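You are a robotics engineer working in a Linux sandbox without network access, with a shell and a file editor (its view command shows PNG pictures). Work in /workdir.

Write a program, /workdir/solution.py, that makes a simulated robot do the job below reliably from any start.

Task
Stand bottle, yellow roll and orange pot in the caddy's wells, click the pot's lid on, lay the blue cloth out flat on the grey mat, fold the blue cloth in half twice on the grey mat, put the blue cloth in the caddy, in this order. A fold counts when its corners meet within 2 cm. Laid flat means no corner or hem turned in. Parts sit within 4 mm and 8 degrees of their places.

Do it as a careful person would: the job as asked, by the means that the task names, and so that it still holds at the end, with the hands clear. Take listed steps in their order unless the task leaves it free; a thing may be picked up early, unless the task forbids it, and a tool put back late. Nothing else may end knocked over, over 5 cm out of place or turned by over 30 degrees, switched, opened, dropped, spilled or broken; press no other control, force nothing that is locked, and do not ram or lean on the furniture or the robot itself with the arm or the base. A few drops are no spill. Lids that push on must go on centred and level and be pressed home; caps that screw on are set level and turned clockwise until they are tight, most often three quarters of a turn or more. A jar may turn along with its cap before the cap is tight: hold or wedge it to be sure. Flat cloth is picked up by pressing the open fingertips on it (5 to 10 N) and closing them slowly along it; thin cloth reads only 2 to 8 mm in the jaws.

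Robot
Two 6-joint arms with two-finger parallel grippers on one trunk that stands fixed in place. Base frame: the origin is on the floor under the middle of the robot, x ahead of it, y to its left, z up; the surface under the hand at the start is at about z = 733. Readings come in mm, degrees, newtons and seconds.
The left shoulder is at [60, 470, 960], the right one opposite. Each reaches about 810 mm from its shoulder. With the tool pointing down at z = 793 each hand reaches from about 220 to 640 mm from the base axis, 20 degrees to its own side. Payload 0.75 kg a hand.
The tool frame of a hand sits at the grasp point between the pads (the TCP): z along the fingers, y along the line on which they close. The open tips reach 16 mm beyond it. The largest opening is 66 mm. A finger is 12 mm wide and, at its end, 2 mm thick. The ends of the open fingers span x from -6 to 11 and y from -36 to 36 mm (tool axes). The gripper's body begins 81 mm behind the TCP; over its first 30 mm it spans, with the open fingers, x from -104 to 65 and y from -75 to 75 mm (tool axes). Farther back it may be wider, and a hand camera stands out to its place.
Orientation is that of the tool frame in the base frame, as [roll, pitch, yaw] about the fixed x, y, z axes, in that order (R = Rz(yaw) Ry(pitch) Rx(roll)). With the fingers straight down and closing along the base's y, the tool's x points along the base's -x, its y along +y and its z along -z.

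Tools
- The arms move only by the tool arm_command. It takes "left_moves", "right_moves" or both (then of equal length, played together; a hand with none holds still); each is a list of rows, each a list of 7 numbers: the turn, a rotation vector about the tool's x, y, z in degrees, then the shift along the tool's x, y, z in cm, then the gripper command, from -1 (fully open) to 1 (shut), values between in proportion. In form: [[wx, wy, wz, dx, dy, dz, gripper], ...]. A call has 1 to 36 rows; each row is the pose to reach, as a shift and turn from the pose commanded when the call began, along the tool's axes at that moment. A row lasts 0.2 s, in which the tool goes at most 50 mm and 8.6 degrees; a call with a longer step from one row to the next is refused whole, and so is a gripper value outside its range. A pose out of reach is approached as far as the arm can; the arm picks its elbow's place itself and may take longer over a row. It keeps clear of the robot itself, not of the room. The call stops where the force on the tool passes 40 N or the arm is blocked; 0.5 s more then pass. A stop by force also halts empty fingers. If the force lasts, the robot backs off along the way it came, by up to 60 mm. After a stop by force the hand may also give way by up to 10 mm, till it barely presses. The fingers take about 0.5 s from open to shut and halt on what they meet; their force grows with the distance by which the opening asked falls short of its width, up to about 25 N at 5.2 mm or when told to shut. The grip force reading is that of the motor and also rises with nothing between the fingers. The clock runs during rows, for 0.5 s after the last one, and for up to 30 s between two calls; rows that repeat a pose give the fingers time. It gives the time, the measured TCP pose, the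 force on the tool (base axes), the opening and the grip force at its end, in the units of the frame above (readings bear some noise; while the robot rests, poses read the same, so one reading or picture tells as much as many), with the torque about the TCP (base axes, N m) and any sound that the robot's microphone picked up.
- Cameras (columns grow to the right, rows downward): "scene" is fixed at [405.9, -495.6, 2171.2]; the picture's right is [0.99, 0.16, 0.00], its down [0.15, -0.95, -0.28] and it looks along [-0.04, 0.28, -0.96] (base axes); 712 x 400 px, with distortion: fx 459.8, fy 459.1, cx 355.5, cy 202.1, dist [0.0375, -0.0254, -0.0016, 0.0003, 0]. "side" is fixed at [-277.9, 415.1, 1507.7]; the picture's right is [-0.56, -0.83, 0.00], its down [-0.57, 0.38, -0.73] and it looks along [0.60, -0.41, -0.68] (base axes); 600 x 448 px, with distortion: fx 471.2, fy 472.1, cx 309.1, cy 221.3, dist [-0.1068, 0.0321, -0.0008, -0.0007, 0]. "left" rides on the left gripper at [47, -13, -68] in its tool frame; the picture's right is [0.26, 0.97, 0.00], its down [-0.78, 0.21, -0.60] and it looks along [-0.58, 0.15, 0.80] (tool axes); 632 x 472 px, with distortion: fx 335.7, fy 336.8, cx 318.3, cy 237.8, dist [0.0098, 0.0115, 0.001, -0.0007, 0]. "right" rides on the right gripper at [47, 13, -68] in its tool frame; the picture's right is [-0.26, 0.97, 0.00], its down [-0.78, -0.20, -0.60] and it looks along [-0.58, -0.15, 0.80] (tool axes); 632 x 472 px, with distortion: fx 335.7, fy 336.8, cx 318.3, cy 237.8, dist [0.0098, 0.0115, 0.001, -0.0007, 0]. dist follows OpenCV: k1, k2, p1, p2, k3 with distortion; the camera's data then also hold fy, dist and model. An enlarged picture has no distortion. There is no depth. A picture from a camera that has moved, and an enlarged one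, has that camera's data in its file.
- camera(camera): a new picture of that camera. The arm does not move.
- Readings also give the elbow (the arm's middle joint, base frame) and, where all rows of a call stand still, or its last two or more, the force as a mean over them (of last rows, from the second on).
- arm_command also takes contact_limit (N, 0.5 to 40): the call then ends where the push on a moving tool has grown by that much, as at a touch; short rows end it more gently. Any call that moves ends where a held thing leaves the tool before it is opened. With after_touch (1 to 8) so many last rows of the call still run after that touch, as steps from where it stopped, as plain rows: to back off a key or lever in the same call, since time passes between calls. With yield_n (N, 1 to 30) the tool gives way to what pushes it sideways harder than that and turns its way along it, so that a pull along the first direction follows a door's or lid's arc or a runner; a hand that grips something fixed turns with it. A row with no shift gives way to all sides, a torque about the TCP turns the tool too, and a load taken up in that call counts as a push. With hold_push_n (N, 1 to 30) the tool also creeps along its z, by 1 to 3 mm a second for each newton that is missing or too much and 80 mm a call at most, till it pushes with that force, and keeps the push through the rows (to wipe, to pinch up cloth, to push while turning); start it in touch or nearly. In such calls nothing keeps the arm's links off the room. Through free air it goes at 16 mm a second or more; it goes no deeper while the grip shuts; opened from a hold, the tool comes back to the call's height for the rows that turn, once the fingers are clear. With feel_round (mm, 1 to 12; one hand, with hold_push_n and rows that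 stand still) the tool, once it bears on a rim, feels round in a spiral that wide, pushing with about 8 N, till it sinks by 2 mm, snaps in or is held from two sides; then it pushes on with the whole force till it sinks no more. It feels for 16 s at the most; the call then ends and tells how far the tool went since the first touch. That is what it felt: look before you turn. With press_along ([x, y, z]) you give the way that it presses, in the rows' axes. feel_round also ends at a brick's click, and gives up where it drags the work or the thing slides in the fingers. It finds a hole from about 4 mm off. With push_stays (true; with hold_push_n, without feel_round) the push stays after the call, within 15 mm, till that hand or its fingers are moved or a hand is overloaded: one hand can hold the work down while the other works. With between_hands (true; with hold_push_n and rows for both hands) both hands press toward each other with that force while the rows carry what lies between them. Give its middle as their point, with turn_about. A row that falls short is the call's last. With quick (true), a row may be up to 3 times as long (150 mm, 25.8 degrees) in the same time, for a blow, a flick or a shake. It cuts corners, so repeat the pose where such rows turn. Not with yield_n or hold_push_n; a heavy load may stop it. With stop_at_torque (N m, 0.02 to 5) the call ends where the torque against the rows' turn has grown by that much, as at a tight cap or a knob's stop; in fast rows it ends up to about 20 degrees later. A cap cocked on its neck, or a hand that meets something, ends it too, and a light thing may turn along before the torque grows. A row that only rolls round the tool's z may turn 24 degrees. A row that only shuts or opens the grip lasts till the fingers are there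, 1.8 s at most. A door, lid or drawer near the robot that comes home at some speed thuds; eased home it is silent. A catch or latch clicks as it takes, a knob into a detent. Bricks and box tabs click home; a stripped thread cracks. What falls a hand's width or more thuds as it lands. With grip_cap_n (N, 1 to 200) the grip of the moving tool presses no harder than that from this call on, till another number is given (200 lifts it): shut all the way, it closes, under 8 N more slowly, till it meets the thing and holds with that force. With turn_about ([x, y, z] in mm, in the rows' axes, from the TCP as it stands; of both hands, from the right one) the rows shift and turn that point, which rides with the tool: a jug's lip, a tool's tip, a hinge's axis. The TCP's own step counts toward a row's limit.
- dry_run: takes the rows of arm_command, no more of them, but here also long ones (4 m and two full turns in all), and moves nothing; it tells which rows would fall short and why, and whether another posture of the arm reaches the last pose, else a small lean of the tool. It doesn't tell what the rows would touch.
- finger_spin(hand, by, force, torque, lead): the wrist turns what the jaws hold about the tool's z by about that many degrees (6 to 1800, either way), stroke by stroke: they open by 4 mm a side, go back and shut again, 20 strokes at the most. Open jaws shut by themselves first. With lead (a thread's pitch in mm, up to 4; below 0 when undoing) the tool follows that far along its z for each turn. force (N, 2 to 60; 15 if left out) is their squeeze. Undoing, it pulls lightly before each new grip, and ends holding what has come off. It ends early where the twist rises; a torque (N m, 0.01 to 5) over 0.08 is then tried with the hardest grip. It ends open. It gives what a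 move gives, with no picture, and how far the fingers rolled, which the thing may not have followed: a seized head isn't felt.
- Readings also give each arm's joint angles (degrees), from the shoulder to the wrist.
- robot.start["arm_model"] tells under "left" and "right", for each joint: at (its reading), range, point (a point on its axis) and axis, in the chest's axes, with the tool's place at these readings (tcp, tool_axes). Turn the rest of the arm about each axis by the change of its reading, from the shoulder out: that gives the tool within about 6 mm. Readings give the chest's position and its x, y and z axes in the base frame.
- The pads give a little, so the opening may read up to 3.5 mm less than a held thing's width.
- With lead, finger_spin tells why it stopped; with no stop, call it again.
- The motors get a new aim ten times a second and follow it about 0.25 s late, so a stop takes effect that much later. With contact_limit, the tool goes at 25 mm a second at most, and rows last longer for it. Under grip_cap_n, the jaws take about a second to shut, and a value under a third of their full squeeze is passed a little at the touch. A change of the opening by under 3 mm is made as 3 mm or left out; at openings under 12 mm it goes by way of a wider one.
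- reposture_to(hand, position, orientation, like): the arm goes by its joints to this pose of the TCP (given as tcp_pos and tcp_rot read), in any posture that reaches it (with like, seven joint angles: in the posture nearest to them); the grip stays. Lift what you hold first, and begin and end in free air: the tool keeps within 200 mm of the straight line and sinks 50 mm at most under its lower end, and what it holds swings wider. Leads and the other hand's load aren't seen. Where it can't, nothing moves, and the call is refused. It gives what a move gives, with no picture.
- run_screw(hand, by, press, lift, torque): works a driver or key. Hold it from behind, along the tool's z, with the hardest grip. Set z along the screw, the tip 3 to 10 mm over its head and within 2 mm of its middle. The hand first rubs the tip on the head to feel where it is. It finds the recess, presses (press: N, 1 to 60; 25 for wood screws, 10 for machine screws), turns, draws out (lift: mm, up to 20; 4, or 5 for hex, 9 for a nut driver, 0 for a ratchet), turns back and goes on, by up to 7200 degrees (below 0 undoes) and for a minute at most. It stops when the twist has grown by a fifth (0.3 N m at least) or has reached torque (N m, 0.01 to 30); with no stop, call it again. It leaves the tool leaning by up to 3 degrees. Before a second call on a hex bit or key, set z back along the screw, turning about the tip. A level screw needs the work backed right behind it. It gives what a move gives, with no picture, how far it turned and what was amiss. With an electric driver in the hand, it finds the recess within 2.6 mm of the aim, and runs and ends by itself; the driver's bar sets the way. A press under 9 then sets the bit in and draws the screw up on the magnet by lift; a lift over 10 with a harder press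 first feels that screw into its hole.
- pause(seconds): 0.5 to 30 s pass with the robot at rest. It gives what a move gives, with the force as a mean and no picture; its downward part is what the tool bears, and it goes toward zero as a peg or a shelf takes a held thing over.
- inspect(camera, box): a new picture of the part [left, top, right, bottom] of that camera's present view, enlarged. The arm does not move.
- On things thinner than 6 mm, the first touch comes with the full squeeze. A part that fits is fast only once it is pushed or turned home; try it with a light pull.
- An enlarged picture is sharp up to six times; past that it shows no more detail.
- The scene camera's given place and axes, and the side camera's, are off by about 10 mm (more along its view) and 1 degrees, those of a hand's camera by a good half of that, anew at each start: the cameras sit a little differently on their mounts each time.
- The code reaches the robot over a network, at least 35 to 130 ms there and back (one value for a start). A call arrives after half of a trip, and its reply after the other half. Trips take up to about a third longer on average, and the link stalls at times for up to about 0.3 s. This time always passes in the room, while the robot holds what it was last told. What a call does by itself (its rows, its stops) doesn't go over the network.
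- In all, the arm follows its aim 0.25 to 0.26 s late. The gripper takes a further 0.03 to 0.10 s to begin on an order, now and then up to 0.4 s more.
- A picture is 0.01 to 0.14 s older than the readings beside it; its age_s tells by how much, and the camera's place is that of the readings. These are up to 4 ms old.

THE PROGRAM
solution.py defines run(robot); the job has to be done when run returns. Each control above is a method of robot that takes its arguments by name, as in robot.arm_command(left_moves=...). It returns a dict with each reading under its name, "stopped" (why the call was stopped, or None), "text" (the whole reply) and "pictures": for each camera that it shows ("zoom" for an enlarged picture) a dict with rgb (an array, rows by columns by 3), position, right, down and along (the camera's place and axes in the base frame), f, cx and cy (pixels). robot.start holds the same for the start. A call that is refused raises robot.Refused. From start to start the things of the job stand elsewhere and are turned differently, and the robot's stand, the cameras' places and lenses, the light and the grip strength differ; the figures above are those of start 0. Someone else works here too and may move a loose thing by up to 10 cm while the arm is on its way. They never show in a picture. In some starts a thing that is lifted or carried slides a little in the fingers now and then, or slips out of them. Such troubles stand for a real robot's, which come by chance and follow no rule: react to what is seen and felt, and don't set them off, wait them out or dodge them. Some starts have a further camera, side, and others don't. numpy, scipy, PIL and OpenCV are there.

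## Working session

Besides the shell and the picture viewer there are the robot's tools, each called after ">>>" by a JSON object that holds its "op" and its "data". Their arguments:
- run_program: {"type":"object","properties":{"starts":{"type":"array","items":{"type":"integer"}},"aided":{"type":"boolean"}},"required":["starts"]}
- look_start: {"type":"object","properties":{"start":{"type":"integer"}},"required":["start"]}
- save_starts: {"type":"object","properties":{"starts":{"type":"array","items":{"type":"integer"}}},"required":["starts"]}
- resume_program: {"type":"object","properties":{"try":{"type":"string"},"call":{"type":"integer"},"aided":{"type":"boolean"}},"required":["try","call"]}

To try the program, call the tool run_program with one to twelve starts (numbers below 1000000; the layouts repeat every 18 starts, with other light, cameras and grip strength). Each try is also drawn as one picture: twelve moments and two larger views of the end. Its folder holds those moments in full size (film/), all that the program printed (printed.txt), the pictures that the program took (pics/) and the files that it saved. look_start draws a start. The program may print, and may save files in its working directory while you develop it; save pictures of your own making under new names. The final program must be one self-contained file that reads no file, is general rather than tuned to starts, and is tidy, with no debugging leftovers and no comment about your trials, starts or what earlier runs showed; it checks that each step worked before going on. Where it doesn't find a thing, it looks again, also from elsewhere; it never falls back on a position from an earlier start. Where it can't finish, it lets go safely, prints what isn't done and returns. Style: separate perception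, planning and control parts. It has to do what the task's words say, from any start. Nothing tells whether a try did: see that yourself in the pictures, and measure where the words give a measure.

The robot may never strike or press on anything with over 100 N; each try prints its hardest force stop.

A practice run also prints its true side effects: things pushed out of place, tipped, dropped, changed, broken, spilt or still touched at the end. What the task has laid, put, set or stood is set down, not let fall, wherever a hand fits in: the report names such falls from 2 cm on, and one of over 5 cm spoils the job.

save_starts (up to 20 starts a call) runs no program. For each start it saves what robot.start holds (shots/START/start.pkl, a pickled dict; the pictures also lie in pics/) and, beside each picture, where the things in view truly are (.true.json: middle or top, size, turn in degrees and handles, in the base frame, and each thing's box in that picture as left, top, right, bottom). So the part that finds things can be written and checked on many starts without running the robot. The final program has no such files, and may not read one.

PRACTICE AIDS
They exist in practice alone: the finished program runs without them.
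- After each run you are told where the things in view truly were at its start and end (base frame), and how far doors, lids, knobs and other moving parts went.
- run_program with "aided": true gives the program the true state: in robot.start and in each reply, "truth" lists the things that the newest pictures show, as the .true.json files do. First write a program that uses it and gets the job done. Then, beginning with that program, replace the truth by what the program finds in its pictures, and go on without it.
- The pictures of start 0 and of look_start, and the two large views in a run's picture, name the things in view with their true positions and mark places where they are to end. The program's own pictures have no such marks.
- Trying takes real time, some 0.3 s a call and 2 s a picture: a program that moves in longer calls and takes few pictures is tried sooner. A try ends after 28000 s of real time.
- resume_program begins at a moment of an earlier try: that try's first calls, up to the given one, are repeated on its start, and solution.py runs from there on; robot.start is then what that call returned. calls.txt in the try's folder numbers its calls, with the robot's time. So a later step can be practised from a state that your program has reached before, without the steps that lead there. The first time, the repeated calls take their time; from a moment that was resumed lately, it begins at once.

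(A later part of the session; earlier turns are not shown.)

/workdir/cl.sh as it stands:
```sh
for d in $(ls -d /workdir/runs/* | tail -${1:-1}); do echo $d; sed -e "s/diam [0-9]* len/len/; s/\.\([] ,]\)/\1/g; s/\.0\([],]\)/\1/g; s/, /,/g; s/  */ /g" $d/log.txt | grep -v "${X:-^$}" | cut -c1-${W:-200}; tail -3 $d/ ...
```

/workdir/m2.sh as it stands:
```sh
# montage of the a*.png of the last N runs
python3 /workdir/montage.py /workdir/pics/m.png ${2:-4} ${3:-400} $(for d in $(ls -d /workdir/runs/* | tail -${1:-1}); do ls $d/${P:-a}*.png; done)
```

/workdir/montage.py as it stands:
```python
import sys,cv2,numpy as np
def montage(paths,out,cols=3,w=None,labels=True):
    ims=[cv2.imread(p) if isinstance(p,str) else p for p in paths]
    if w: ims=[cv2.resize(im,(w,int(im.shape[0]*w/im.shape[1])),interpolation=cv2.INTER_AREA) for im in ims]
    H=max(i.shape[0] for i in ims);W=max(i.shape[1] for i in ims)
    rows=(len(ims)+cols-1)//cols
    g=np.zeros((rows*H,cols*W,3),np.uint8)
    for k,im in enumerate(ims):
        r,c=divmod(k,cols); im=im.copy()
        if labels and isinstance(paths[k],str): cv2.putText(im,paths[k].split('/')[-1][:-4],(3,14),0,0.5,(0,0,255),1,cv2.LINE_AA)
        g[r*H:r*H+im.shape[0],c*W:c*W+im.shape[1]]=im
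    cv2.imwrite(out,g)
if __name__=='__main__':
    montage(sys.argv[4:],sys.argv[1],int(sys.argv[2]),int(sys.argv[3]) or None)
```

>>> {"op": "resume_program", "data": {"try": "035_start2", "call": 573, "aided": true}}

```text
start 2: the program ran to its end; ended at 847 s after 86 calls; force stops 0; side effects: none; picture: runs/057_start2/film.png
truly, at the start (base frame, mm): caddy middle [476.0, -285.0, 745.0], turned 93.0 degrees; small cleaner bottle middle [351.0, 305.0, 782.0], turned 11.0 degrees; bag roll middle [495.0, 275.0, 772.0], turned 150.0 degrees; shard pot middle [299.0, 460.0, 760.0], turned 9.0 degrees; shard pot lid middle [477.0, 379.0, 743.0], turned 96.0 degrees; blue cloth middle [643.0, 373.0, 747.0], its own corners [[682.0, 446.0, 731.0], [636.0, 381.0, 731.0], [554.0, 298.0, 731.0], [687.0, 349.0, 731.0]], 20% lying open; grey mat top [475.0, 29.0, 733.0], turned -90.0 degrees; caddy top [511.0, -283.0, 734.0], turned 93.0 degrees
truly, at the end (base frame, mm): caddy middle [476.0, -283.0, 745.0], turned 92.0 degrees; small cleaner bottle middle [381.0, -357.0, 786.0], turned 50.0 degrees; bag roll middle [376.0, -209.0, 776.0], turned 84.0 degrees; shard pot middle [377.0, -281.0, 764.0], turned -44.0 degrees; shard pot lid middle [377.0, -281.0, 801.0], turned 94.0 degrees; blue cloth middle [500.0, -294.0, 751.0], its own corners [[550.0, -373.0, 749.0], [533.0, -298.0, 740.0], [578.0, -341.0, 735.0], [501.0, -310.0, 735.0]], 24% lying open; grey mat top [475.0, 29.0, 733.0], turned -90.0 degrees; caddy top [511.0, -282.0, 734.0], turned 92.0 degrees
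truly, parts that move: white order box left lid wing turns from 90 (shut) to 0 (open) degrees: 0 at the start, 0 to 0 on the way, 0 at the end
```

```bash
cd /workdir && X="LOOK 576" bash cl.sh 1; bash m2.sh 1 5 340
```

```text
/workdir/runs/057_start2
 ._pinch l1 y-85 l0 -> 1.9 [-1 1 17] r1 y94 l4 -> 1.4 [-3 -0 15]
LOOK 592 0.99 spread 0.99 len [288 295 297 290] skew 4 blunt [2 1.7 6.4 3.5] wav 3.7 c [-22 16]
end 0
 ._pinch l1 y-88 l4 -> 1.4 [-1 0 17] r1 y91 l4 -> 2.0 [-2 -1 16]
LOOK 601 0.7 spread 0.37 len [109 294 110 291] skew 5 blunt [ 0.2 4.3 5.1 -0 ] wav 2.8 c [-64 11] gaps [237 392 285 289 361 251] [[269,-119,880],[464,-103,746],[465,185,734],[259,165,875]]
 aim [[-0,-6],[-3,-2]] -> [[468,186],[466,-105]]
 ._follow 604 [[-1.5,-1.5],[-1.5,-2.5]] lifts [0 0] tgt [[467,185],[464,-102]] tips [[438,162,766],[436,-95,764]]
 ._follow 607 [[0,0],[0,0]] lifts [0 0] tgt [[467,185],[464,-102]] tips [[451,161,742],[449,-94,740]]
LOOK 611 0.51 spread 0.51 len [143 301 145 296] skew 2 blunt [ 0.5 4 3.9 -0.8] wav 3.9 c [-81 10] gaps [ 9 298 287 289 278 12] [[464,-112,743],[466,-103,745],[467,185,735],[463,174,737]]
LOOK 620 0.51 spread 0.51 len [296 144 299 147] skew 2 blunt [ 1.1 -0.2 2 3.9] wav 3.9 c [-11 -39] gaps [ 9 298 287 290 279 12] [[618,45,742],[610,48,744],[321,70,734],[332,65,737]]
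 ._pinch l2 y87 l-16 -> 2.0 [-0 -2 14] r2 y-92 l-16 -> 1.7 [ 0 0 14]
 .cloth_share 0.00
LOOK 630 0.37 spread 0.20 len [121 145 114 148] skew 5 blunt [1.3 0.2 2.2 0 ] wav 2.0 c [-65 -23] gaps [ 8 239 247 232 240 15] [[467,76,743],[459,78,744],[266,70,872],[266,62,885]]
 aim [[-5,23],[11,20]] -> [[469,83],[475,-63]]
 ._follow 633 [[-2.5,0],[-4.5,0]] lifts [0 0] tgt [[466,82],[470,-64]] tips [[427,68,769],[432,-44,768]]
 ._follow 636 [[5.5,0],[-0.5,0]] lifts [0 0] tgt [[472,83],[470,-64]] tips [[437,63,749],[441,-45,745]]
LOOK 640 0.27 spread 0.27 len [146 144 156 155] skew 5 blunt [3.4 0.3 1.7 3.2] wav 2.5 c [-79 -19] gaps [11 25 6 17 9 19] [[476,76,739],[466,80,741],[453,70,746],[471,73,740]]
saved fold2 at call 641 real 167
 ._pinch r4 y92 l-12 -> 2.0 [ 3 -5 12]
TRAY [76 44 79 63 35 84] [[-90,-33,20],[-16,-20,9],[-61,-65,7],[-27,12,3]]
TRAY [77 45 81 62 35 83] [[-92,-34,17],[-16,-20,8],[-61,-64,3],[-27,12,3]]
```

View /workdir/pics/m.png

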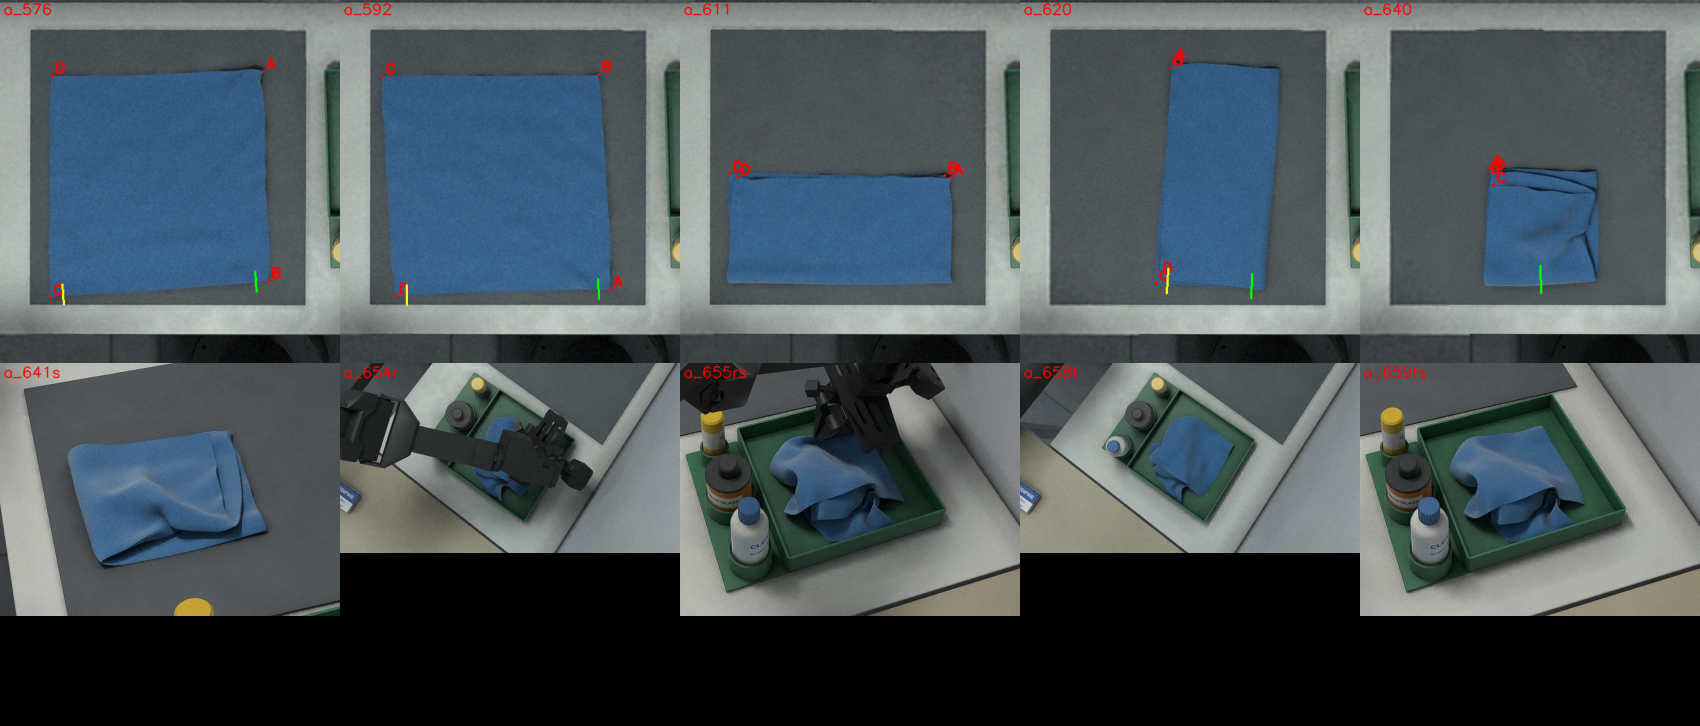

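```bash
cd /workdir; ls; wc -l src/*; cat src/00_head* src/10_geometry*
```

```text
build.py
cl.sh
dev
last.sh
m2.sh
montage.py
pics
runs
shots
solution.py
src
src_bak1
src_bak2
src_bak3
start0
    31 src/00_head.py
   208 src/10_geometry.py
   176 src/20_views.py
    49 src/22_colour.py
   170 src/25_calibration.py
   236 src/27_parts.py
   156 src/30_cloth_sight.py
   193 src/40_planning.py
   481 src/45_cloth_planning.py
   223 src/50_control.py
    62 src/60_setup.py
   323 src/70_parts.py
   207 src/80_cloth.py
  2515 total
"""Pack the cleaning caddy.

The bottle, the roll and the pot are stood in their wells, the lid is clicked on,
and the cloth is spread on the mat, folded twice and laid in the caddy's tray.
Lengths are in mm, angles in degrees, forces in N.
"""
import itertools
import math

import cv2
import numpy as np
from scipy import ndimage
from scipy.optimize import least_squares
from scipy.spatial.transform import Rotation

TABLE_Z = 730.0
MAT_Z = 733.0
MAT_SIDE = 370.0
TIP_REACH = 16.0
TIPS = np.array([1.1, 0.0, TIP_REACH])
PADS = np.array([1.1, 0.0, 8.0])
FULL_OPENING = 66.0
# Cuts through a finger, in tool axes: z, least and greatest x, least and greatest distance from the jaw's face.
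FINGER_SECTIONS = ((TIP_REACH, -4, 6.2, 0, 2), (1, -9.3, 9.1, 0.5, 9.5), (-14, -14.5, 12, 1, 17),
                   (-30, -20.5, 15, 2, 23), (-45, -26, 18, 3, 28))


class Failure(Exception):
    """A step that could not be done."""


# =============================================================================
# Geometry
# =============================================================================

UP = np.array([0.0, 0.0, 1.0])
FINGERS_DOWN = np.diag([-1.0, 1.0, -1.0])


def norm(v):
    return float(np.linalg.norm(v))


def unit(v):
    v = np.asarray(v, float)
    return v / max(norm(v), 1e-9)


def wrap(angle):
    return (angle + 180.0) % 360.0 - 180.0


def bearing(v):
    return math.degrees(math.atan2(v[1], v[0]))


def heading(angle):
    return np.array([math.cos(math.radians(angle)), math.sin(math.radians(angle))])


def left_of(v):
    return np.array([-v[1], v[0]])


def at_height(xy, z):
    """One point or an array of points of the plan, put at height z."""
    xy = np.asarray(xy, float)[..., :2]
    return np.concatenate([xy, np.broadcast_to(z, xy.shape[:-1])[..., None]], -1)


def rotation(vector):
    """Rotation matrix of a rotation vector in degrees."""
    return cv2.Rodrigues(np.radians(np.asarray(vector, float)))[0]


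def rotation_vector(matrix):
    return Rotation.from_matrix(matrix).as_rotvec(degrees=True)


def swing(start, end):
    """The least rotation that takes one direction to another."""
    axis = np.cross(start, end)
    return rotation(unit(axis) * math.degrees(math.atan2(norm(axis), np.dot(start, end))))


def tilt(pose):
    return math.degrees(math.acos(np.clip(pose[2, 2], -1, 1)))


def frame(position=(0, 0, 0), axes=None):
    pose = np.eye(4)
    pose[:3, 3] = position
    if axes is not None:
        pose[:3, :3] = axes
    return pose


def inverse(pose):
    return frame(-pose[:3, :3].T @ pose[:3, 3], pose[:3, :3].T)


def apply(pose, points):
    return np.asarray(points, float) @ pose[:3, :3].T + pose[:3, 3]


def shifted(pose, shift):
    return frame(pose[:3, 3] + shift, pose[:3, :3])


def nudged(pose, change):
    """The pose shifted by change[:3] and turned in place by change[3:]."""
    return frame(pose[:3, 3] + change[:3], rotation(change[3:]) @ pose[:3, :3])


def plan_pose(xy, yaw, z=0.0):
    return frame(at_height(xy, z), rotation(yaw * UP))


def hand_pose(position, yaw, lean=(0.0, 0.0)):
    """Fingers down and turned by yaw, then swung by |lean| degrees to point along lean."""
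    return frame(position, rotation([lean[1], -lean[0], 0.0]) @ rotation(yaw * UP) @ FINGERS_DOWN)


def yaw_and_lean(pose):
    """The inverse of hand_pose."""
    along = pose[:3, 2]
    lean = unit(along[:2]) * math.degrees(math.atan2(norm(along[:2]), -along[2]))
    level = rotation([lean[1], -lean[0], 0.0]).T @ pose[:3, :3]
    return bearing(-level[:2, 0]), lean


def pose_gap(a, b):
    return norm(a[:3, 3] - b[:3, 3]), norm(rotation_vector(a[:3, :3].T @ b[:3, :3]))


def blend(a, b, share):
    turn = rotation(share * rotation_vector(b[:3, :3] @ a[:3, :3].T))
    return frame(a[:3, 3] + share * (b[:3, 3] - a[:3, 3]), turn @ a[:3, :3])


def rectangle(half_x, half_y):
    return np.array([[half_x, half_y], [-half_x, half_y], [-half_x, -half_y], [half_x, -half_y]], float)


def plan_grid(low, high, step):
    """Points of the plan; the first index runs along x, the second along y."""
    return np.stack(np.meshgrid(np.arange(low[0], high[0], step), np.arange(low[1], high[1], step), indexing="ij"), -1)


def box_points(xs, ys, zs, step):
    axes = [np.linspace(low, high, 1 + math.ceil(abs(high - low) / step)) for low, high in (xs, ys, zs)]
    return np.array(list(itertools.product(*axes)))


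class Kinematics:
    """One arm's joint chain, with the offsets by which its motors misread it."""

    LEAST_WRIST_BEND = 10.0
    JOINTS = [0, 1, 3, 4, 5, 6]

    def __init__(self, model, chest):
        self.rest = np.array(model["at"], float)[self.JOINTS]
        self.limits = np.array(model["range"], float)[self.JOINTS]
        self.points = apply(chest, model["point"])[self.JOINTS]
        self.axes = np.array([unit(chest[:3, :3] @ model["axis"][j]) for j in self.JOINTS])
        tool_axes = Rotation.from_matrix(np.array(model["tool_axes"]).T).as_matrix()
        self.tool = chest @ frame(model["tcp"], tool_axes)
        self.shoulder, self.elbow, self.wrist = self.points[[1, 2, 4]]
        self.upper = norm(self.elbow - self.shoulder)
        self.fore = norm(self.wrist - self.elbow)
        self.hand = norm(self.tool[:3, 3] - self.wrist)
        self.rest_angles = self._link_angles(self.tool)
        self.signs = np.array([np.sign(self.axes[0, 2]), 1, 1,
                               np.sign(self.axes[3] @ (self.wrist - self.elbow)), 1,
                               np.sign(self.axes[5] @ self.tool[:3, 2])])
        self.joint_offsets = np.zeros(6)
        self.base_offset = np.zeros(3)

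    def forward(self, joints):
        pose = np.eye(4)
        for axis, point, angle in zip(self.axes, self.points, joints - self.rest):
            turn = rotation(axis * angle)
            pose = pose @ frame(point - turn @ point, turn)
        return pose @ self.tool

    def _link_angles(self, pose):
        """Azimuth, shoulder, elbow, forearm roll, wrist bend and tool roll, elbow up."""
        reach = pose[:3, 3] - self.hand * pose[:3, 2] - self.shoulder
        span = min(norm(reach), self.upper + self.fore - 1e-6)
        azimuth = bearing(reach)
        rise = math.degrees(math.atan2(reach[2], norm(reach[:2])))
        opening = math.degrees(math.acos(np.clip(
            (self.upper ** 2 + span ** 2 - self.fore ** 2) / (2 * self.upper * span), -1, 1)))
        bend = 180 - math.degrees(math.acos(np.clip(
            (self.upper ** 2 + self.fore ** 2 - span ** 2) / (2 * self.upper * self.fore), -1, 1)))
        forearm = rotation(azimuth * UP) @ rotation([0, bend - rise - opening, 0])
        wrist = forearm.T @ pose[:3, :3]
        along = wrist[:, 2]
        roll = math.degrees(math.atan2(along[1], -along[2]))
        pitch = math.degrees(math.acos(np.clip(along[0], -1, 1)))
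        if abs(roll) > 110:
            roll, pitch = wrap(roll + 180), -pitch
        rest = (rotation([roll, 0, 0]) @ rotation([0, pitch, 0])).T @ wrist
        spin = math.degrees(math.atan2(rest[2, 1], rest[1, 1]))
        return np.array([azimuth, -rise - opening, bend, roll, pitch, spin])

    def solve(self, pose):
        """Joint angles that truly put the tool at the pose."""
        angles = self._link_angles(shifted(pose, -self.base_offset))
        return wrap(self.rest + self.signs * (angles - self.rest_angles))

    def shoulder_to_wrist(self, pose):
        return pose[:3, 3] - self.hand * pose[:3, 2] - self.base_offset - self.shoulder

    def slack(self, pose):
        """How far the wrist is from the stretched arm's length, in mm."""
        return self.upper + self.fore - norm(self.shoulder_to_wrist(pose))

    def reaches(self, pose, slack=10.0):
        if self.slack(pose) < slack:
            return False
        joints = self.solve(pose) - self.joint_offsets
        within_limits = np.all(joints > self.limits[:, 0] + 4) and np.all(joints < self.limits[:, 1] - 4)
        return bool(within_limits and joints[4] > self.LEAST_WRIST_BEND)

    def azimuth(self, point):
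        return bearing(np.asarray(point)[:2] - self.shoulder[:2])

    def true_pose(self, read_pose, joints):
        drift = self.forward(joints + self.joint_offsets) @ inverse(self.forward(joints))
        return shifted(drift @ read_pose, self.base_offset)

    def motor_pose(self, pose, lead=0.0):
        """The pose to command for the given true one, with the joints led on by some degrees."""
        joints = self.solve(pose)
        drift = self.forward(joints - self.joint_offsets + lead) @ inverse(self.forward(joints))
        return drift @ shifted(pose, -self.base_offset)
```

```bash
cd /workdir; cat src/45_cloth_planning*
```

```text
# =============================================================================
# Planning: holds on the cloth
# =============================================================================

HALF_SIDE = CLOTH_SIDE / 2
LAYER = 1.45
HEM_DEPTH = 14.0
CORNER_INSET = 17.0
SWEEP = 20.0
NO_PLAN = (np.inf, None)


def cheapest(plans):
    """Of (cost, plan) pairs, the one that costs least."""
    return min(plans, key=lambda plan: plan[0], default=NO_PLAN)


def by_cost(plans):
    return sorted(plans, key=lambda plan: plan[0])


def tips_pose(tips, yaw, lean):
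    pose = hand_pose(tips, yaw, lean)
    return shifted(pose, -pose[:3, :3] @ TIPS)


def holding_pose(arm, tips, yaw, lean, obstacles):
    """The hand with its tips at the point, leaning out as far as the arm's length and the wall ask."""
    outward = heading(arm.kinematics.azimuth(tips))
    for more in range(0, 91, 2):
        pose = tips_pose(tips, yaw, lean + more * outward)
        if arm.kinematics.reaches(pose, 14) and obstacles.wall_clearance(apply(pose, HAND_BODY)) > 10:
            return pose
    return within_reach(arm, tips_pose(tips, yaw, lean + 60 * outward))


class Jaws:
    """How open fingertips stand on the cloth, closing along the given way.

    At a hem of so many layers, the inner finger pins the cloth at the anchor, while the outer one,
    rolled down to the mat, closes on it from outside. On the cloth's face both close on the anchor.
    """

    def __init__(self, anchor, way, opening, layers=0, depth=0.0, loose=False):
        self.anchor, self.way, self.opening = anchor, way, opening
        self.layers, self.depth, self.loose = layers, depth, loose

    @property
    def edge(self):
        """The point of the cloth's edge that the jaws take."""
        return self.anchor - self.depth * self.way

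    def middle(self, opening):
        return self.anchor - (self.layers > 0) * self.way * opening / 2

    def roll(self, opening):
        return min(13.0, math.degrees(math.atan2(LAYER * self.layers, opening + 2)))

    def swept(self):
        """Points of the mat that the closing jaws clear of cloth."""
        patch = plan_grid((2, -22), (self.depth - 10, 22), 1.0).reshape(-1, 2)
        return apply(plan_pose(self.edge, bearing(self.way), CLOTH_Z), at_height(patch, 0))

    def wider(self):
        deeper = 2.0 * (self.layers > 0)
        return Jaws(self.anchor + deeper * self.way, self.way, self.opening + 4, self.layers, self.depth + deeper, self.loose)


class Pinch:
    """One hand's way of putting the jaws on the cloth."""

    def __init__(self, arm, jaws, yaw, lean):
        self.arm, self.jaws, self.yaw, self.lean = arm, jaws, yaw, lean

    def pose(self, z=CLOTH_Z, opening=None):
        jaws = self.jaws
        opening = jaws.opening if opening is None else opening
        return tips_pose(at_height(jaws.middle(opening), z), self.yaw,
                         self.lean * heading(self.yaw) + jaws.roll(opening) * jaws.way)

    def closing_pose(self, opening):
        """The pose to aim at while pressing and closing: a pressing arm gives way along its reach and its lean."""
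        drift = 6 * heading(self.arm.kinematics.azimuth(at_height(self.jaws.anchor, 0))) + 0.3 * self.lean * heading(self.yaw)
        closed = np.clip(2.5 - 2.5 * opening / self.jaws.opening, 0, 1)
        return shifted(self.pose(CLOTH_Z + 5, opening), at_height(-closed * drift, 0))

    def is_possible(self, obstacles):
        poses = (self.pose(CLOTH_Z - 10), self.pose(CLOTH_Z - 10, 0), self.pose(CLOTH_Z + 40))
        return (all(self.arm.kinematics.reaches(pose, 10) for pose in poses)
                and all(obstacles.hand_clearance(self.pose(CLOTH_Z, width), width + 10) > 5 for width in (self.jaws.opening, 0))
                and trunk_clearance(poses[0]) > 0)


def hem_jaws(cloth, point, along, layers=1, depth=HEM_DEPTH, loose=False):
    """Ways to set the jaws across the hem at the point, each with its cost."""
    inward = left_of(along) * np.sign(left_of(along) @ (cloth.centre - point))
    ways = [(turn, heading(bearing(inward) + turn)) for turn in (0, 15, -15, 30, -30)]
    return [(0.8 * abs(turn), Jaws(cloth.entry(point, way, depth), way, depth + 13, layers, depth, loose)) for turn, way in ways]


def spot_jaws(spot):
    return [(0.0, Jaws(spot, heading(way), 34.0)) for way in range(0, 180, 20)]


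def plan_pinches(arm, jaws_plans, facing, obstacles, most=40):
    """The cheapest pinches that the arm can make with such jaws, upright and facing that way if it may be."""
    plans = [(cost + 0.2 * abs(lean) + 0.012 * lean ** 2 + 0.15 * abs(wrap(yaw - facing)), Pinch(arm, jaws, yaw, lean))
             for cost, jaws in jaws_plans for yaw in (bearing(jaws.way) + 90, bearing(jaws.way) - 90)
             for lean in range(-36, 41, 4)]
    return list(itertools.islice((plan for plan in by_cost(plans) if plan[1].is_possible(obstacles)), most))


def plan_pair(lefts, rights, serves=lambda pinches: True):
    """The cost and the pinches of the cheapest pair that leaves room between the hands and serves its purpose."""
    pairs = by_cost((left[0] + right[0], (left[1], right[1])) for left in lefts for right in rights)
    roomy = (pair for pair in pairs if room_between([pinch.pose() for pinch in pair[1]]) > 10)
    return next((pair for pair in itertools.islice(roomy, 25) if serves(pair[1])), NO_PLAN)


class Bar:
    """The edge by which one hand or both carry the cloth. Its way is square to it, with the left hand on its left."""

    CHANGES = range(-16, 29, 4)

    def __init__(self, pinches, obstacles, way=None):
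        self.pinches, self.obstacles = pinches, obstacles
        self.arms = [pinch.arm for pinch in pinches]
        first, last = pinches[0].jaws.anchor, pinches[-1].jaws.anchor
        self.middle, self.length = (first + last) / 2, norm(last - first)
        self.way = bearing(last - first) + 90 if way is None else way
        self.room = np.inf

    def _hand(self, pinch, middle, z, way, change):
        """A hand's pose, leaning in by so much more than it did when it pinched, and how far it clears the table's things."""
        inward, turn = pinch.arm.side * heading(way - 90), wrap(pinch.yaw - self.way)
        lean = (pinch.jaws.layers > 0) * pinch.lean * heading(way + turn) + change * inward
        pose = holding_pose(pinch.arm, at_height(middle - self.length / 2 * inward, z), way + turn, lean, self.obstacles)
        return pose, self.obstacles.hand_clearance(pose, 30)

    def poses(self, middle, z, way, beyond=0.0):
        """The hands' poses, in a posture that also serves so far on along the way; the least room is noted."""
        shift, hands, best = beyond * heading(way), {}, (-np.inf, None)
        for changes in sorted(itertools.product(self.CHANGES, repeat=len(self.arms)), key=lambda c: np.dot(c, c)):
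            for key in set(zip(self.pinches, changes)) - set(hands):
                hands[key] = self._hand(key[0], middle + shift, z, way, key[1])
            poses, rooms = zip(*(hands[key] for key in zip(self.pinches, changes)))
            if min(rooms) > best[0]:
                best = max(best, (min(*rooms, room_between(poses) - 4), poses), key=lambda plan: plan[0])
            if best[0] > 8:
                break
        self.room = min(self.room, best[0])
        return {arm: shifted(pose, -at_height(shift, 0)) for arm, pose in zip(self.arms, best[1])}


def raised(stop, shift):
    return {arm: shifted(pose, shift) for arm, pose in stop.items()}


# =============================================================================
# Planning: spreading the cloth
# =============================================================================

def flat_place(mat):
    """Where the middle of the spread cloth is to lie: within reach, clear of the wall, a side near both arms."""
    return mat.point(np.clip(445 - mat.centre[0], -22, 12), 22 if mat.centre[1] > 0 else -8)


def is_flat(quad, leeway):
    """Whether the outline is the whole cloth's; a leeway of 1 lets slight wrinkles pass."""
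    return (quad.lengths.min() > CLOTH_SIDE - 7 - 5 * leeway and quad.skew < 4.5 + 4 * leeway
            and quad.blunt.max() < 6 + 2 * leeway and quad.waviness < 6 + 2 * leeway and quad.cloth.spread > 0.95)


def is_on_mat(cloth, mat):
    return np.abs(mat.local(cloth.outline)).max() < MAT_SIDE / 2


class Lay:
    """One turn at spreading: the cloth is pinched, hung up and laid down along a way, its lower edge trailing."""

    def __init__(self, kind, end, way, drop, drag, longest=0.0, backwards=False):
        self.kind, self.end, self.way, self.drop, self.drag, self.longest = kind, end, way, drop, drag, longest
        self.along = heading(way + 180 * backwards)
        self.start, self.top = end - (drop + drag) * self.along, MAT_Z + drop + 25
        self.pinches = None

    def by(self, pinches):
        self.pinches = pinches
        return self if pinches else None

    def landing(self, bar):
        return bar.poses(self.end, MAT_Z + 6, self.way, SWEEP * (self.along @ heading(self.way)))

    def stops(self, bar):
        touching, last = self.start + (self.drag + 20) * self.along, self.landing(bar)
        stops = [(self.start, self.top), (self.start, self.top - 15), (touching, self.top - 45),
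                 ((touching + self.end) / 2 - 5 * self.along, MAT_Z + self.drop / 2 - 6)]
        return [bar.poses(xy, z, self.way) for xy, z in stops] + [raised(last, at_height(-14 * self.along, 6)), last]

    def is_possible(self, pinches, obstacles):
        bar = Bar(pinches, obstacles)
        bar.length = max(bar.length, self.longest - 40)
        self.landing(bar)
        return bar.room > 3


class SpreadPlanner:
    """Chooses the next turn from the cloth's outline.

    Trailed by any point, a cloth ends in a true corner; trailed by that, it shows a diagonal.
    Laid by the diagonal it is a triangle, whose sides are hems. Laid by a hem it is spread.
    """

    def __init__(self, arms, mat):
        self.arms, self.mat = arms, mat
        self.last, self.best, self.stalled, self.misses = None, 0.0, 0, 0

    def plan(self, cloth, obstacles):
        self.cloth, self.obstacles = cloth, obstacles
        if self.last == "side" and not self.misses:
            self.stalled = 0 if cloth.spread > self.best + 0.03 else self.stalled + (1 if cloth.spread > 0.85 else 3)
        self.best = max(self.best, cloth.spread)
        choices = []
        if self.stalled < 6 and self.misses < 3:
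            if cloth.spread > 0.62:
                choices.append(self._by_side)
            if self.last == "diagonal":
                choices.append(self._by_apex)
            else:
                choices.append(self._by_diagonal)
        for choice in choices + [self._by_tip]:
            lay = choice()
            if lay:
                return lay
        raise Failure("the cloth lies out of both hands' reach")

    def note(self, lay, held):
        self.misses = 0 if held else self.misses + 1
        if held:
            self.last = lay.kind
            if lay.kind != "side":
                self.best, self.stalled = 0.0, 0

    def _flat_lay(self, depth, longest, backwards=False):
        end = flat_place(self.mat) + (HALF_SIDE - depth) * heading(self.mat.yaw + 180 * backwards)
        return Lay("side", end, self.mat.yaw, CLOTH_SIDE - depth, 45, longest, backwards)

    def _pair(self, lay, ends, jaws_at):
        """The cost and the pinches for the lay, on two ends of a line; jaws_at takes an end and the way to the other."""
        left, right = sorted(ends, key=lambda end: -end[1])
        return plan_pair(*(plan_pinches(arm, jaws_at(end, unit(other - end)), bearing(other - end), self.obstacles)
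                           for arm, end, other in zip(self.arms, (left, right), (right, left))),
                         lambda pinches: lay.is_possible(pinches, self.obstacles))

    def _by_side(self):
        """By the straight side that looks most like a whole hem."""
        cloth, sides, best = self.cloth, [], NO_PLAN
        for first, last in itertools.permutations(cloth.corners(150), 2):
            length, along = norm(last.point - first.point), unit(last.point - first.point)
            crooked = np.abs((cloth.between(first, last) - first.point) @ left_of(along)).max()
            if 225 < length < CLOTH_SIDE + 20 and crooked < 30:
                doubt = sum(0.3 * max(abs(corner.angle - 90) - 15, 0) for corner in (first, last))
                doubt += 0.3 * abs(CLOTH_SIDE - length) + 0.7 * crooked + 0.25 * abs(wrap(bearing(along) + 90))
                sides.append((doubt, (first.point, last.point)))
        for doubt, ends in by_cost(sides):
            if doubt < best[0]:
                whole = norm(ends[0] - ends[1]) > CLOTH_SIDE - 14
                lay = self._flat_lay(HEM_DEPTH, 0.0 if whole else CLOTH_SIDE - 2 * CORNER_INSET + 8, self.stalled % 2 == 0)
                cost, pinches = self._pair(lay, ends, lambda end, along: hem_jaws(cloth, end + CORNER_INSET * along, along))
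                best = cheapest([best, (cost + doubt, lay.by(pinches))])
        return best[1]

    def _by_apex(self):
        """By one end of the triangle and the upper layer at its apex."""
        cloth, ends = self.cloth, self.cloth.ends()
        heights = np.abs((cloth.outline - ends[0].point) @ left_of(unit(ends[1].point - ends[0].point)))
        apex = cloth.outline[heights > heights.max() - 12].mean(0)
        spot = apex + (36 + 6 * self.misses) * unit(cloth.centre - apex)
        lay = self._flat_lay(23, CLOTH_SIDE + 7)
        return lay.by(cheapest(self._pair(lay, (end.point + 22 * end.inward, spot), lambda end, _: spot_jaws(end))
                               for end in ends)[1])

    def _by_diagonal(self):
        ends = self.cloth.ends()
        if norm(ends[0].point - ends[1].point) < 350:
            return None
        lay = Lay("diagonal", np.array([500.0, self.mat.centre[1] + 70]), 0.0, 200, 45, 375)
        spots = [end.point + (22 + 5 * self.misses) * end.inward for end in ends]
        return lay.by(self._pair(lay, spots, lambda end, _: spot_jaws(end))[1])

    def _by_tip(self):
        """By the sharpest tip on the right; the right hand only brings the cloth into the left one's reach."""
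        cloth = self.cloth
        tips = cloth.corners() + [cloth.corner_at(index) for index in range(0, len(cloth.outline), 80)]
        tips.sort(key=lambda tip: tip.angle + 0.4 * tip.point[1])
        for arm in self.arms:
            plans = (plan_pinches(arm, spot_jaws(tip.point + (22 + 4 * self.misses) * tip.inward), bearing(tip.inward),
                                  self.obstacles, 1) for tip in tips)
            pinches = [plan[0][1] for plan in itertools.islice(filter(None, plans), 1 + self.misses // 2)]
            if pinches and arm.side > 0:
                return Lay("tip", np.array([400.0, min(self.mat.centre[1] + 370, 360)]), 90.0, 380, 15).by(pinches[-1:])
            if pinches:
                return Lay("tip", np.array([400.0, self.mat.centre[1] + 60]), 90.0, 200, 0).by(pinches[-1:])
        return None


# =============================================================================
# Planning: folding the cloth
# =============================================================================

def near_edge(mat):
    """How near to the robot cloth may lie on the mat with room for the hands before it."""
    return max(mat.centre[0] - 165, 295)


class Fold:
    """Both hands take the near side by its ends, draw the cloth in, and turn that side over on to the far one.

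    Layers that have met don't slide on each other, so the arch's height decides where the crease comes to lie.
    Sides and lifts are kept as pairs: for the left hand's end, then for the right hand's.
    """

    # Stops of the arch, by the layers held: how far before the target side the tips are, and how high.
    ARCHES = {1: ((132, 114), (90, 96), (53, 63), (28, 32), (13, 8)),
              2: ((136, 114), (96, 96), (62, 63), (40, 34), (25, 11))}
    DRAWN = (208, 140)
    DEPTHS = {1: HEM_DEPTH, 2: 20.0}
    INSIDE = 6.0

    def __init__(self, quad, layers, end, mat):
        self.quad, self.layers, self.end = quad, layers, end
        self.source, self.target = np.array(quad.side(3)), np.array(quad.side(1)[::-1])
        self.across = unit(self.target.mean(0) - self.source.mean(0))
        self.target += self.across * (near_edge(mat) + 10 + HALF_SIDE - self.target[:, 0].mean())
        self.lifts, self.pinches = np.zeros(2), None

    def plan(self, arms, obstacles):
        """Choose the pinches, the hands of the second fold with their slim sides together; whether there are any."""
        along, choices, second = unit(self.source[1] - self.source[0]), [], self.layers == 2
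        for end, (arm, corner, inward) in enumerate(zip(arms, self.source, (along, -along))):
            jaws = hem_jaws(self.quad.cloth, corner + CORNER_INSET * inward, inward, self.layers,
                            self.DEPTHS[self.layers], second and end == self.end)
            choices.append(plan_pinches(arm, jaws, bearing(inward) + 180 * second, obstacles))
        self.pinches = plan_pair(*choices, lambda pinches: self._is_possible(Bar(pinches, obstacles)))[1]
        return self.pinches is not None

    def _is_possible(self, bar):
        self.drawing_stops(bar), self.arch_stops(bar)
        return bar.room > 3

    @property
    def way(self):
        return bearing(self.target[1] - self.target[0]) + 90

    def outward(self, end):
        return unit(self.target[end] - self.target[1 - end])

    def _over_target(self, bar):
        """Where the bar's middle belongs on the target side, reckoned from the end whose corners matter most.

        The first fold leaves its upper layer a little inside at that end: the second one then takes
        both layers there, and the lower one has the longer way round the new crease.
        """
        edge = np.mean([pinch.jaws.edge for pinch in bar.pinches], 0)
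        inset = (edge - self.source[self.end]) @ unit(self.source[1 - self.end] - self.source[self.end])
        return self.target[self.end] - (inset + self.INSIDE * (self.layers == 1)) * self.outward(self.end)

    def drawing_stops(self, bar):
        back, height = self.DRAWN
        return [bar.poses(bar.middle, MAT_Z + 70, bar.way),
                bar.poses(self._over_target(bar) - back * self.across, MAT_Z + height, bar.way)]

    def arch_stops(self, bar):
        arch, stops = self.ARCHES[self.layers], []
        for back, height in arch:
            last = height == arch[-1][1]
            poses = bar.poses(self._over_target(bar) - back * self.across, MAT_Z + height, self.way, SWEEP * last)
            for pinch, corner, lift in zip(bar.pinches, self.source, self.lifts):
                deeper = (pinch.jaws.anchor - corner) @ heading(bar.way) - self.DEPTHS[self.layers]
                rise = (lift - deeper / 2) * (not last) * height / arch[0][1]
                poses[pinch.arm] = shifted(poses[pinch.arm], at_height(-deeper * self.across, rise))
            stops.append(poses)
        return stops

    def aim_again(self, cloth):
        """Take the target side from the outline of what still lies on the mat, where that shows it whole."""
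        along = unit(self.target[1] - self.target[0])
        side = cloth.line_near(self.target[0] + 25 * along, self.target[1] - 25 * along, 45)
        corners = []
        for point in self.target:
            point = crossing(side, (point, self.across))
            corners.append(crossing(side, cloth.line_near(point - 15 * self.across, point - 55 * self.across, 35)))
        if (abs(norm(corners[1] - corners[0]) - norm(self.target[1] - self.target[0])) < 20
                and all(abs(cloth.depth(corner)) < 12 for corner in corners)):
            self.target = np.array(corners)

    def follow(self, offsets):
        """Move the target's ends by what the hands' cameras saw: so far ahead and so far outward."""
        self.target = self.target + [ahead * heading(self.way) + out * self.outward(end)
                                     for end, (ahead, out) in enumerate(np.nan_to_num(offsets))]


def is_folded(quad, sides):
    """Whether the outline is that of even layers with such a length along x and along y."""
    excess = quad.lengths - np.tile(sides, 2)
    return -9 < excess.min() and excess.max() < 11 and quad.blunt.max() < 13 and quad.waviness < 10 and quad.skew < 8


def uncovered_end(quad):
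    """The end, 0 for left and 1 for right, at which a skew cloth's near half falls short of its far half."""
    near_right, far_right, far_left, near_left = quad.corners
    return int(norm(far_left - near_right) < norm(far_right - near_left))


class Turn:
    """Both hands slide the half-folded cloth a quarter round, which brings the given end of it before the robot."""

    def __init__(self, arms, quad, end, goal, obstacles):
        self.arms, self.obstacles = arms, obstacles
        self.start, self.goal, self.yaws = quad.corners.mean(0), goal, (0, 0)
        self.yaw = bearing(quad.corners[0] - quad.corners[3]) + 90
        self.angle = (-93 if end else 93) - self.yaw
        far = np.clip(550 - goal[0], 35, 75)
        self.spots = (far, far / 2 - 142) if end else (142 - far / 2, -far)

    def poses(self, share, z):
        yaw, middle = self.yaw + share * self.angle, self.start + share * (self.goal - self.start)
        poses = {}
        for arm, spot, turn in zip(self.arms, self.spots, self.yaws):
            tips = at_height(middle + spot * (1 + 0.02 * share) * heading(yaw + 90), z)
            poses[arm] = holding_pose(arm, tips, yaw + turn, 8 * heading(arm.kinematics.azimuth(tips)), self.obstacles)
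        return poses

    def _cost(self, yaws):
        self.yaws = yaws
        stops = [self.poses(share, CLOTH_Z) for share in np.linspace(0, 1, 5)]
        room = min(min(room_between(list(stop.values())), *(self.obstacles.hand_clearance(pose, 0) for pose in stop.values()),
                       *map(trunk_clearance, stop.values())) for stop in stops)
        wound = [np.array([arm.unwound(yaw_and_lean(stop[arm])[0], stop[arm]) for stop in stops]) for arm in self.arms]
        lean = max(norm(yaw_and_lean(pose)[1]) for stop in stops for pose in stop.values())
        return np.inf if room < 5 or np.abs(np.diff(wound)).max() > 90 else lean - min(room, 25)

    def plan(self):
        """Choose how the hands stand to the cloth; whether they can make the turn."""
        cost, self.yaws = cheapest((self._cost(yaws), yaws) for yaws in itertools.product(range(0, 360, 90), repeat=2))
        return cost < np.inf


def plan_turn(arms, quad, end, mat, obstacles):
    """A turn to the place nearest to the robot's middle that leaves room for the second fold."""
    def serves(middle):
        strip = Cloth(middle + rectangle(HALF_SIDE, HALF_SIDE / 2))
        return Fold(Quad(strip), 2, 0, mat).plan(arms, obstacles)

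    for y in (0, 15, 30, 45, 60, -15):
        goal = np.array([near_edge(mat) + HALF_SIDE + 5, y])
        turn = Turn(arms, quad, end, goal, obstacles)
        if abs(y - mat.centre[1]) < 95 and serves(goal - (0, 12)) and turn.plan():
            return turn
    return None


# =============================================================================
# Planning: laying the folded cloth in the tray
# =============================================================================

def plan_stowing(arm, quad, caddy, obstacles):
    """The arm takes the folded cloth by the middle of its last crease and trails it into the tray."""
    start, end = quad.side(3)
    depth, middle, lays = 24.0, caddy.point(TRAY_CENTRE)[:2], []
    jaws = hem_jaws(quad.cloth, (start + end) / 2, unit(end - start), 4, depth)
    for cost, pinch in plan_pinches(arm, jaws, arm.kinematics.azimuth(at_height(start, 0)), obstacles, 6):
        for turn, backwards in itertools.product((0, 90, 180, 270), (False, True)):
            along = bearing(caddy.pose[:2, 0]) + turn
            lay = Lay("stow", middle + (HALF_SIDE / 2 - depth - 4) * heading(along), along + 180 * backwards,
                      HALF_SIDE - depth + 12, 0, backwards=backwards).by([pinch])
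            lay.first_way = bearing(start - end) + 90
            bar = Bar([pinch], obstacles, lay.first_way)
            lay.stops(bar)
            lays.append((cost + 15 * backwards + 0.05 * abs(wrap(lay.way - bar.way)) + 5 * max(0.0, 9 - bar.room) ** 2, lay))
    return cheapest(lays)[1]
```

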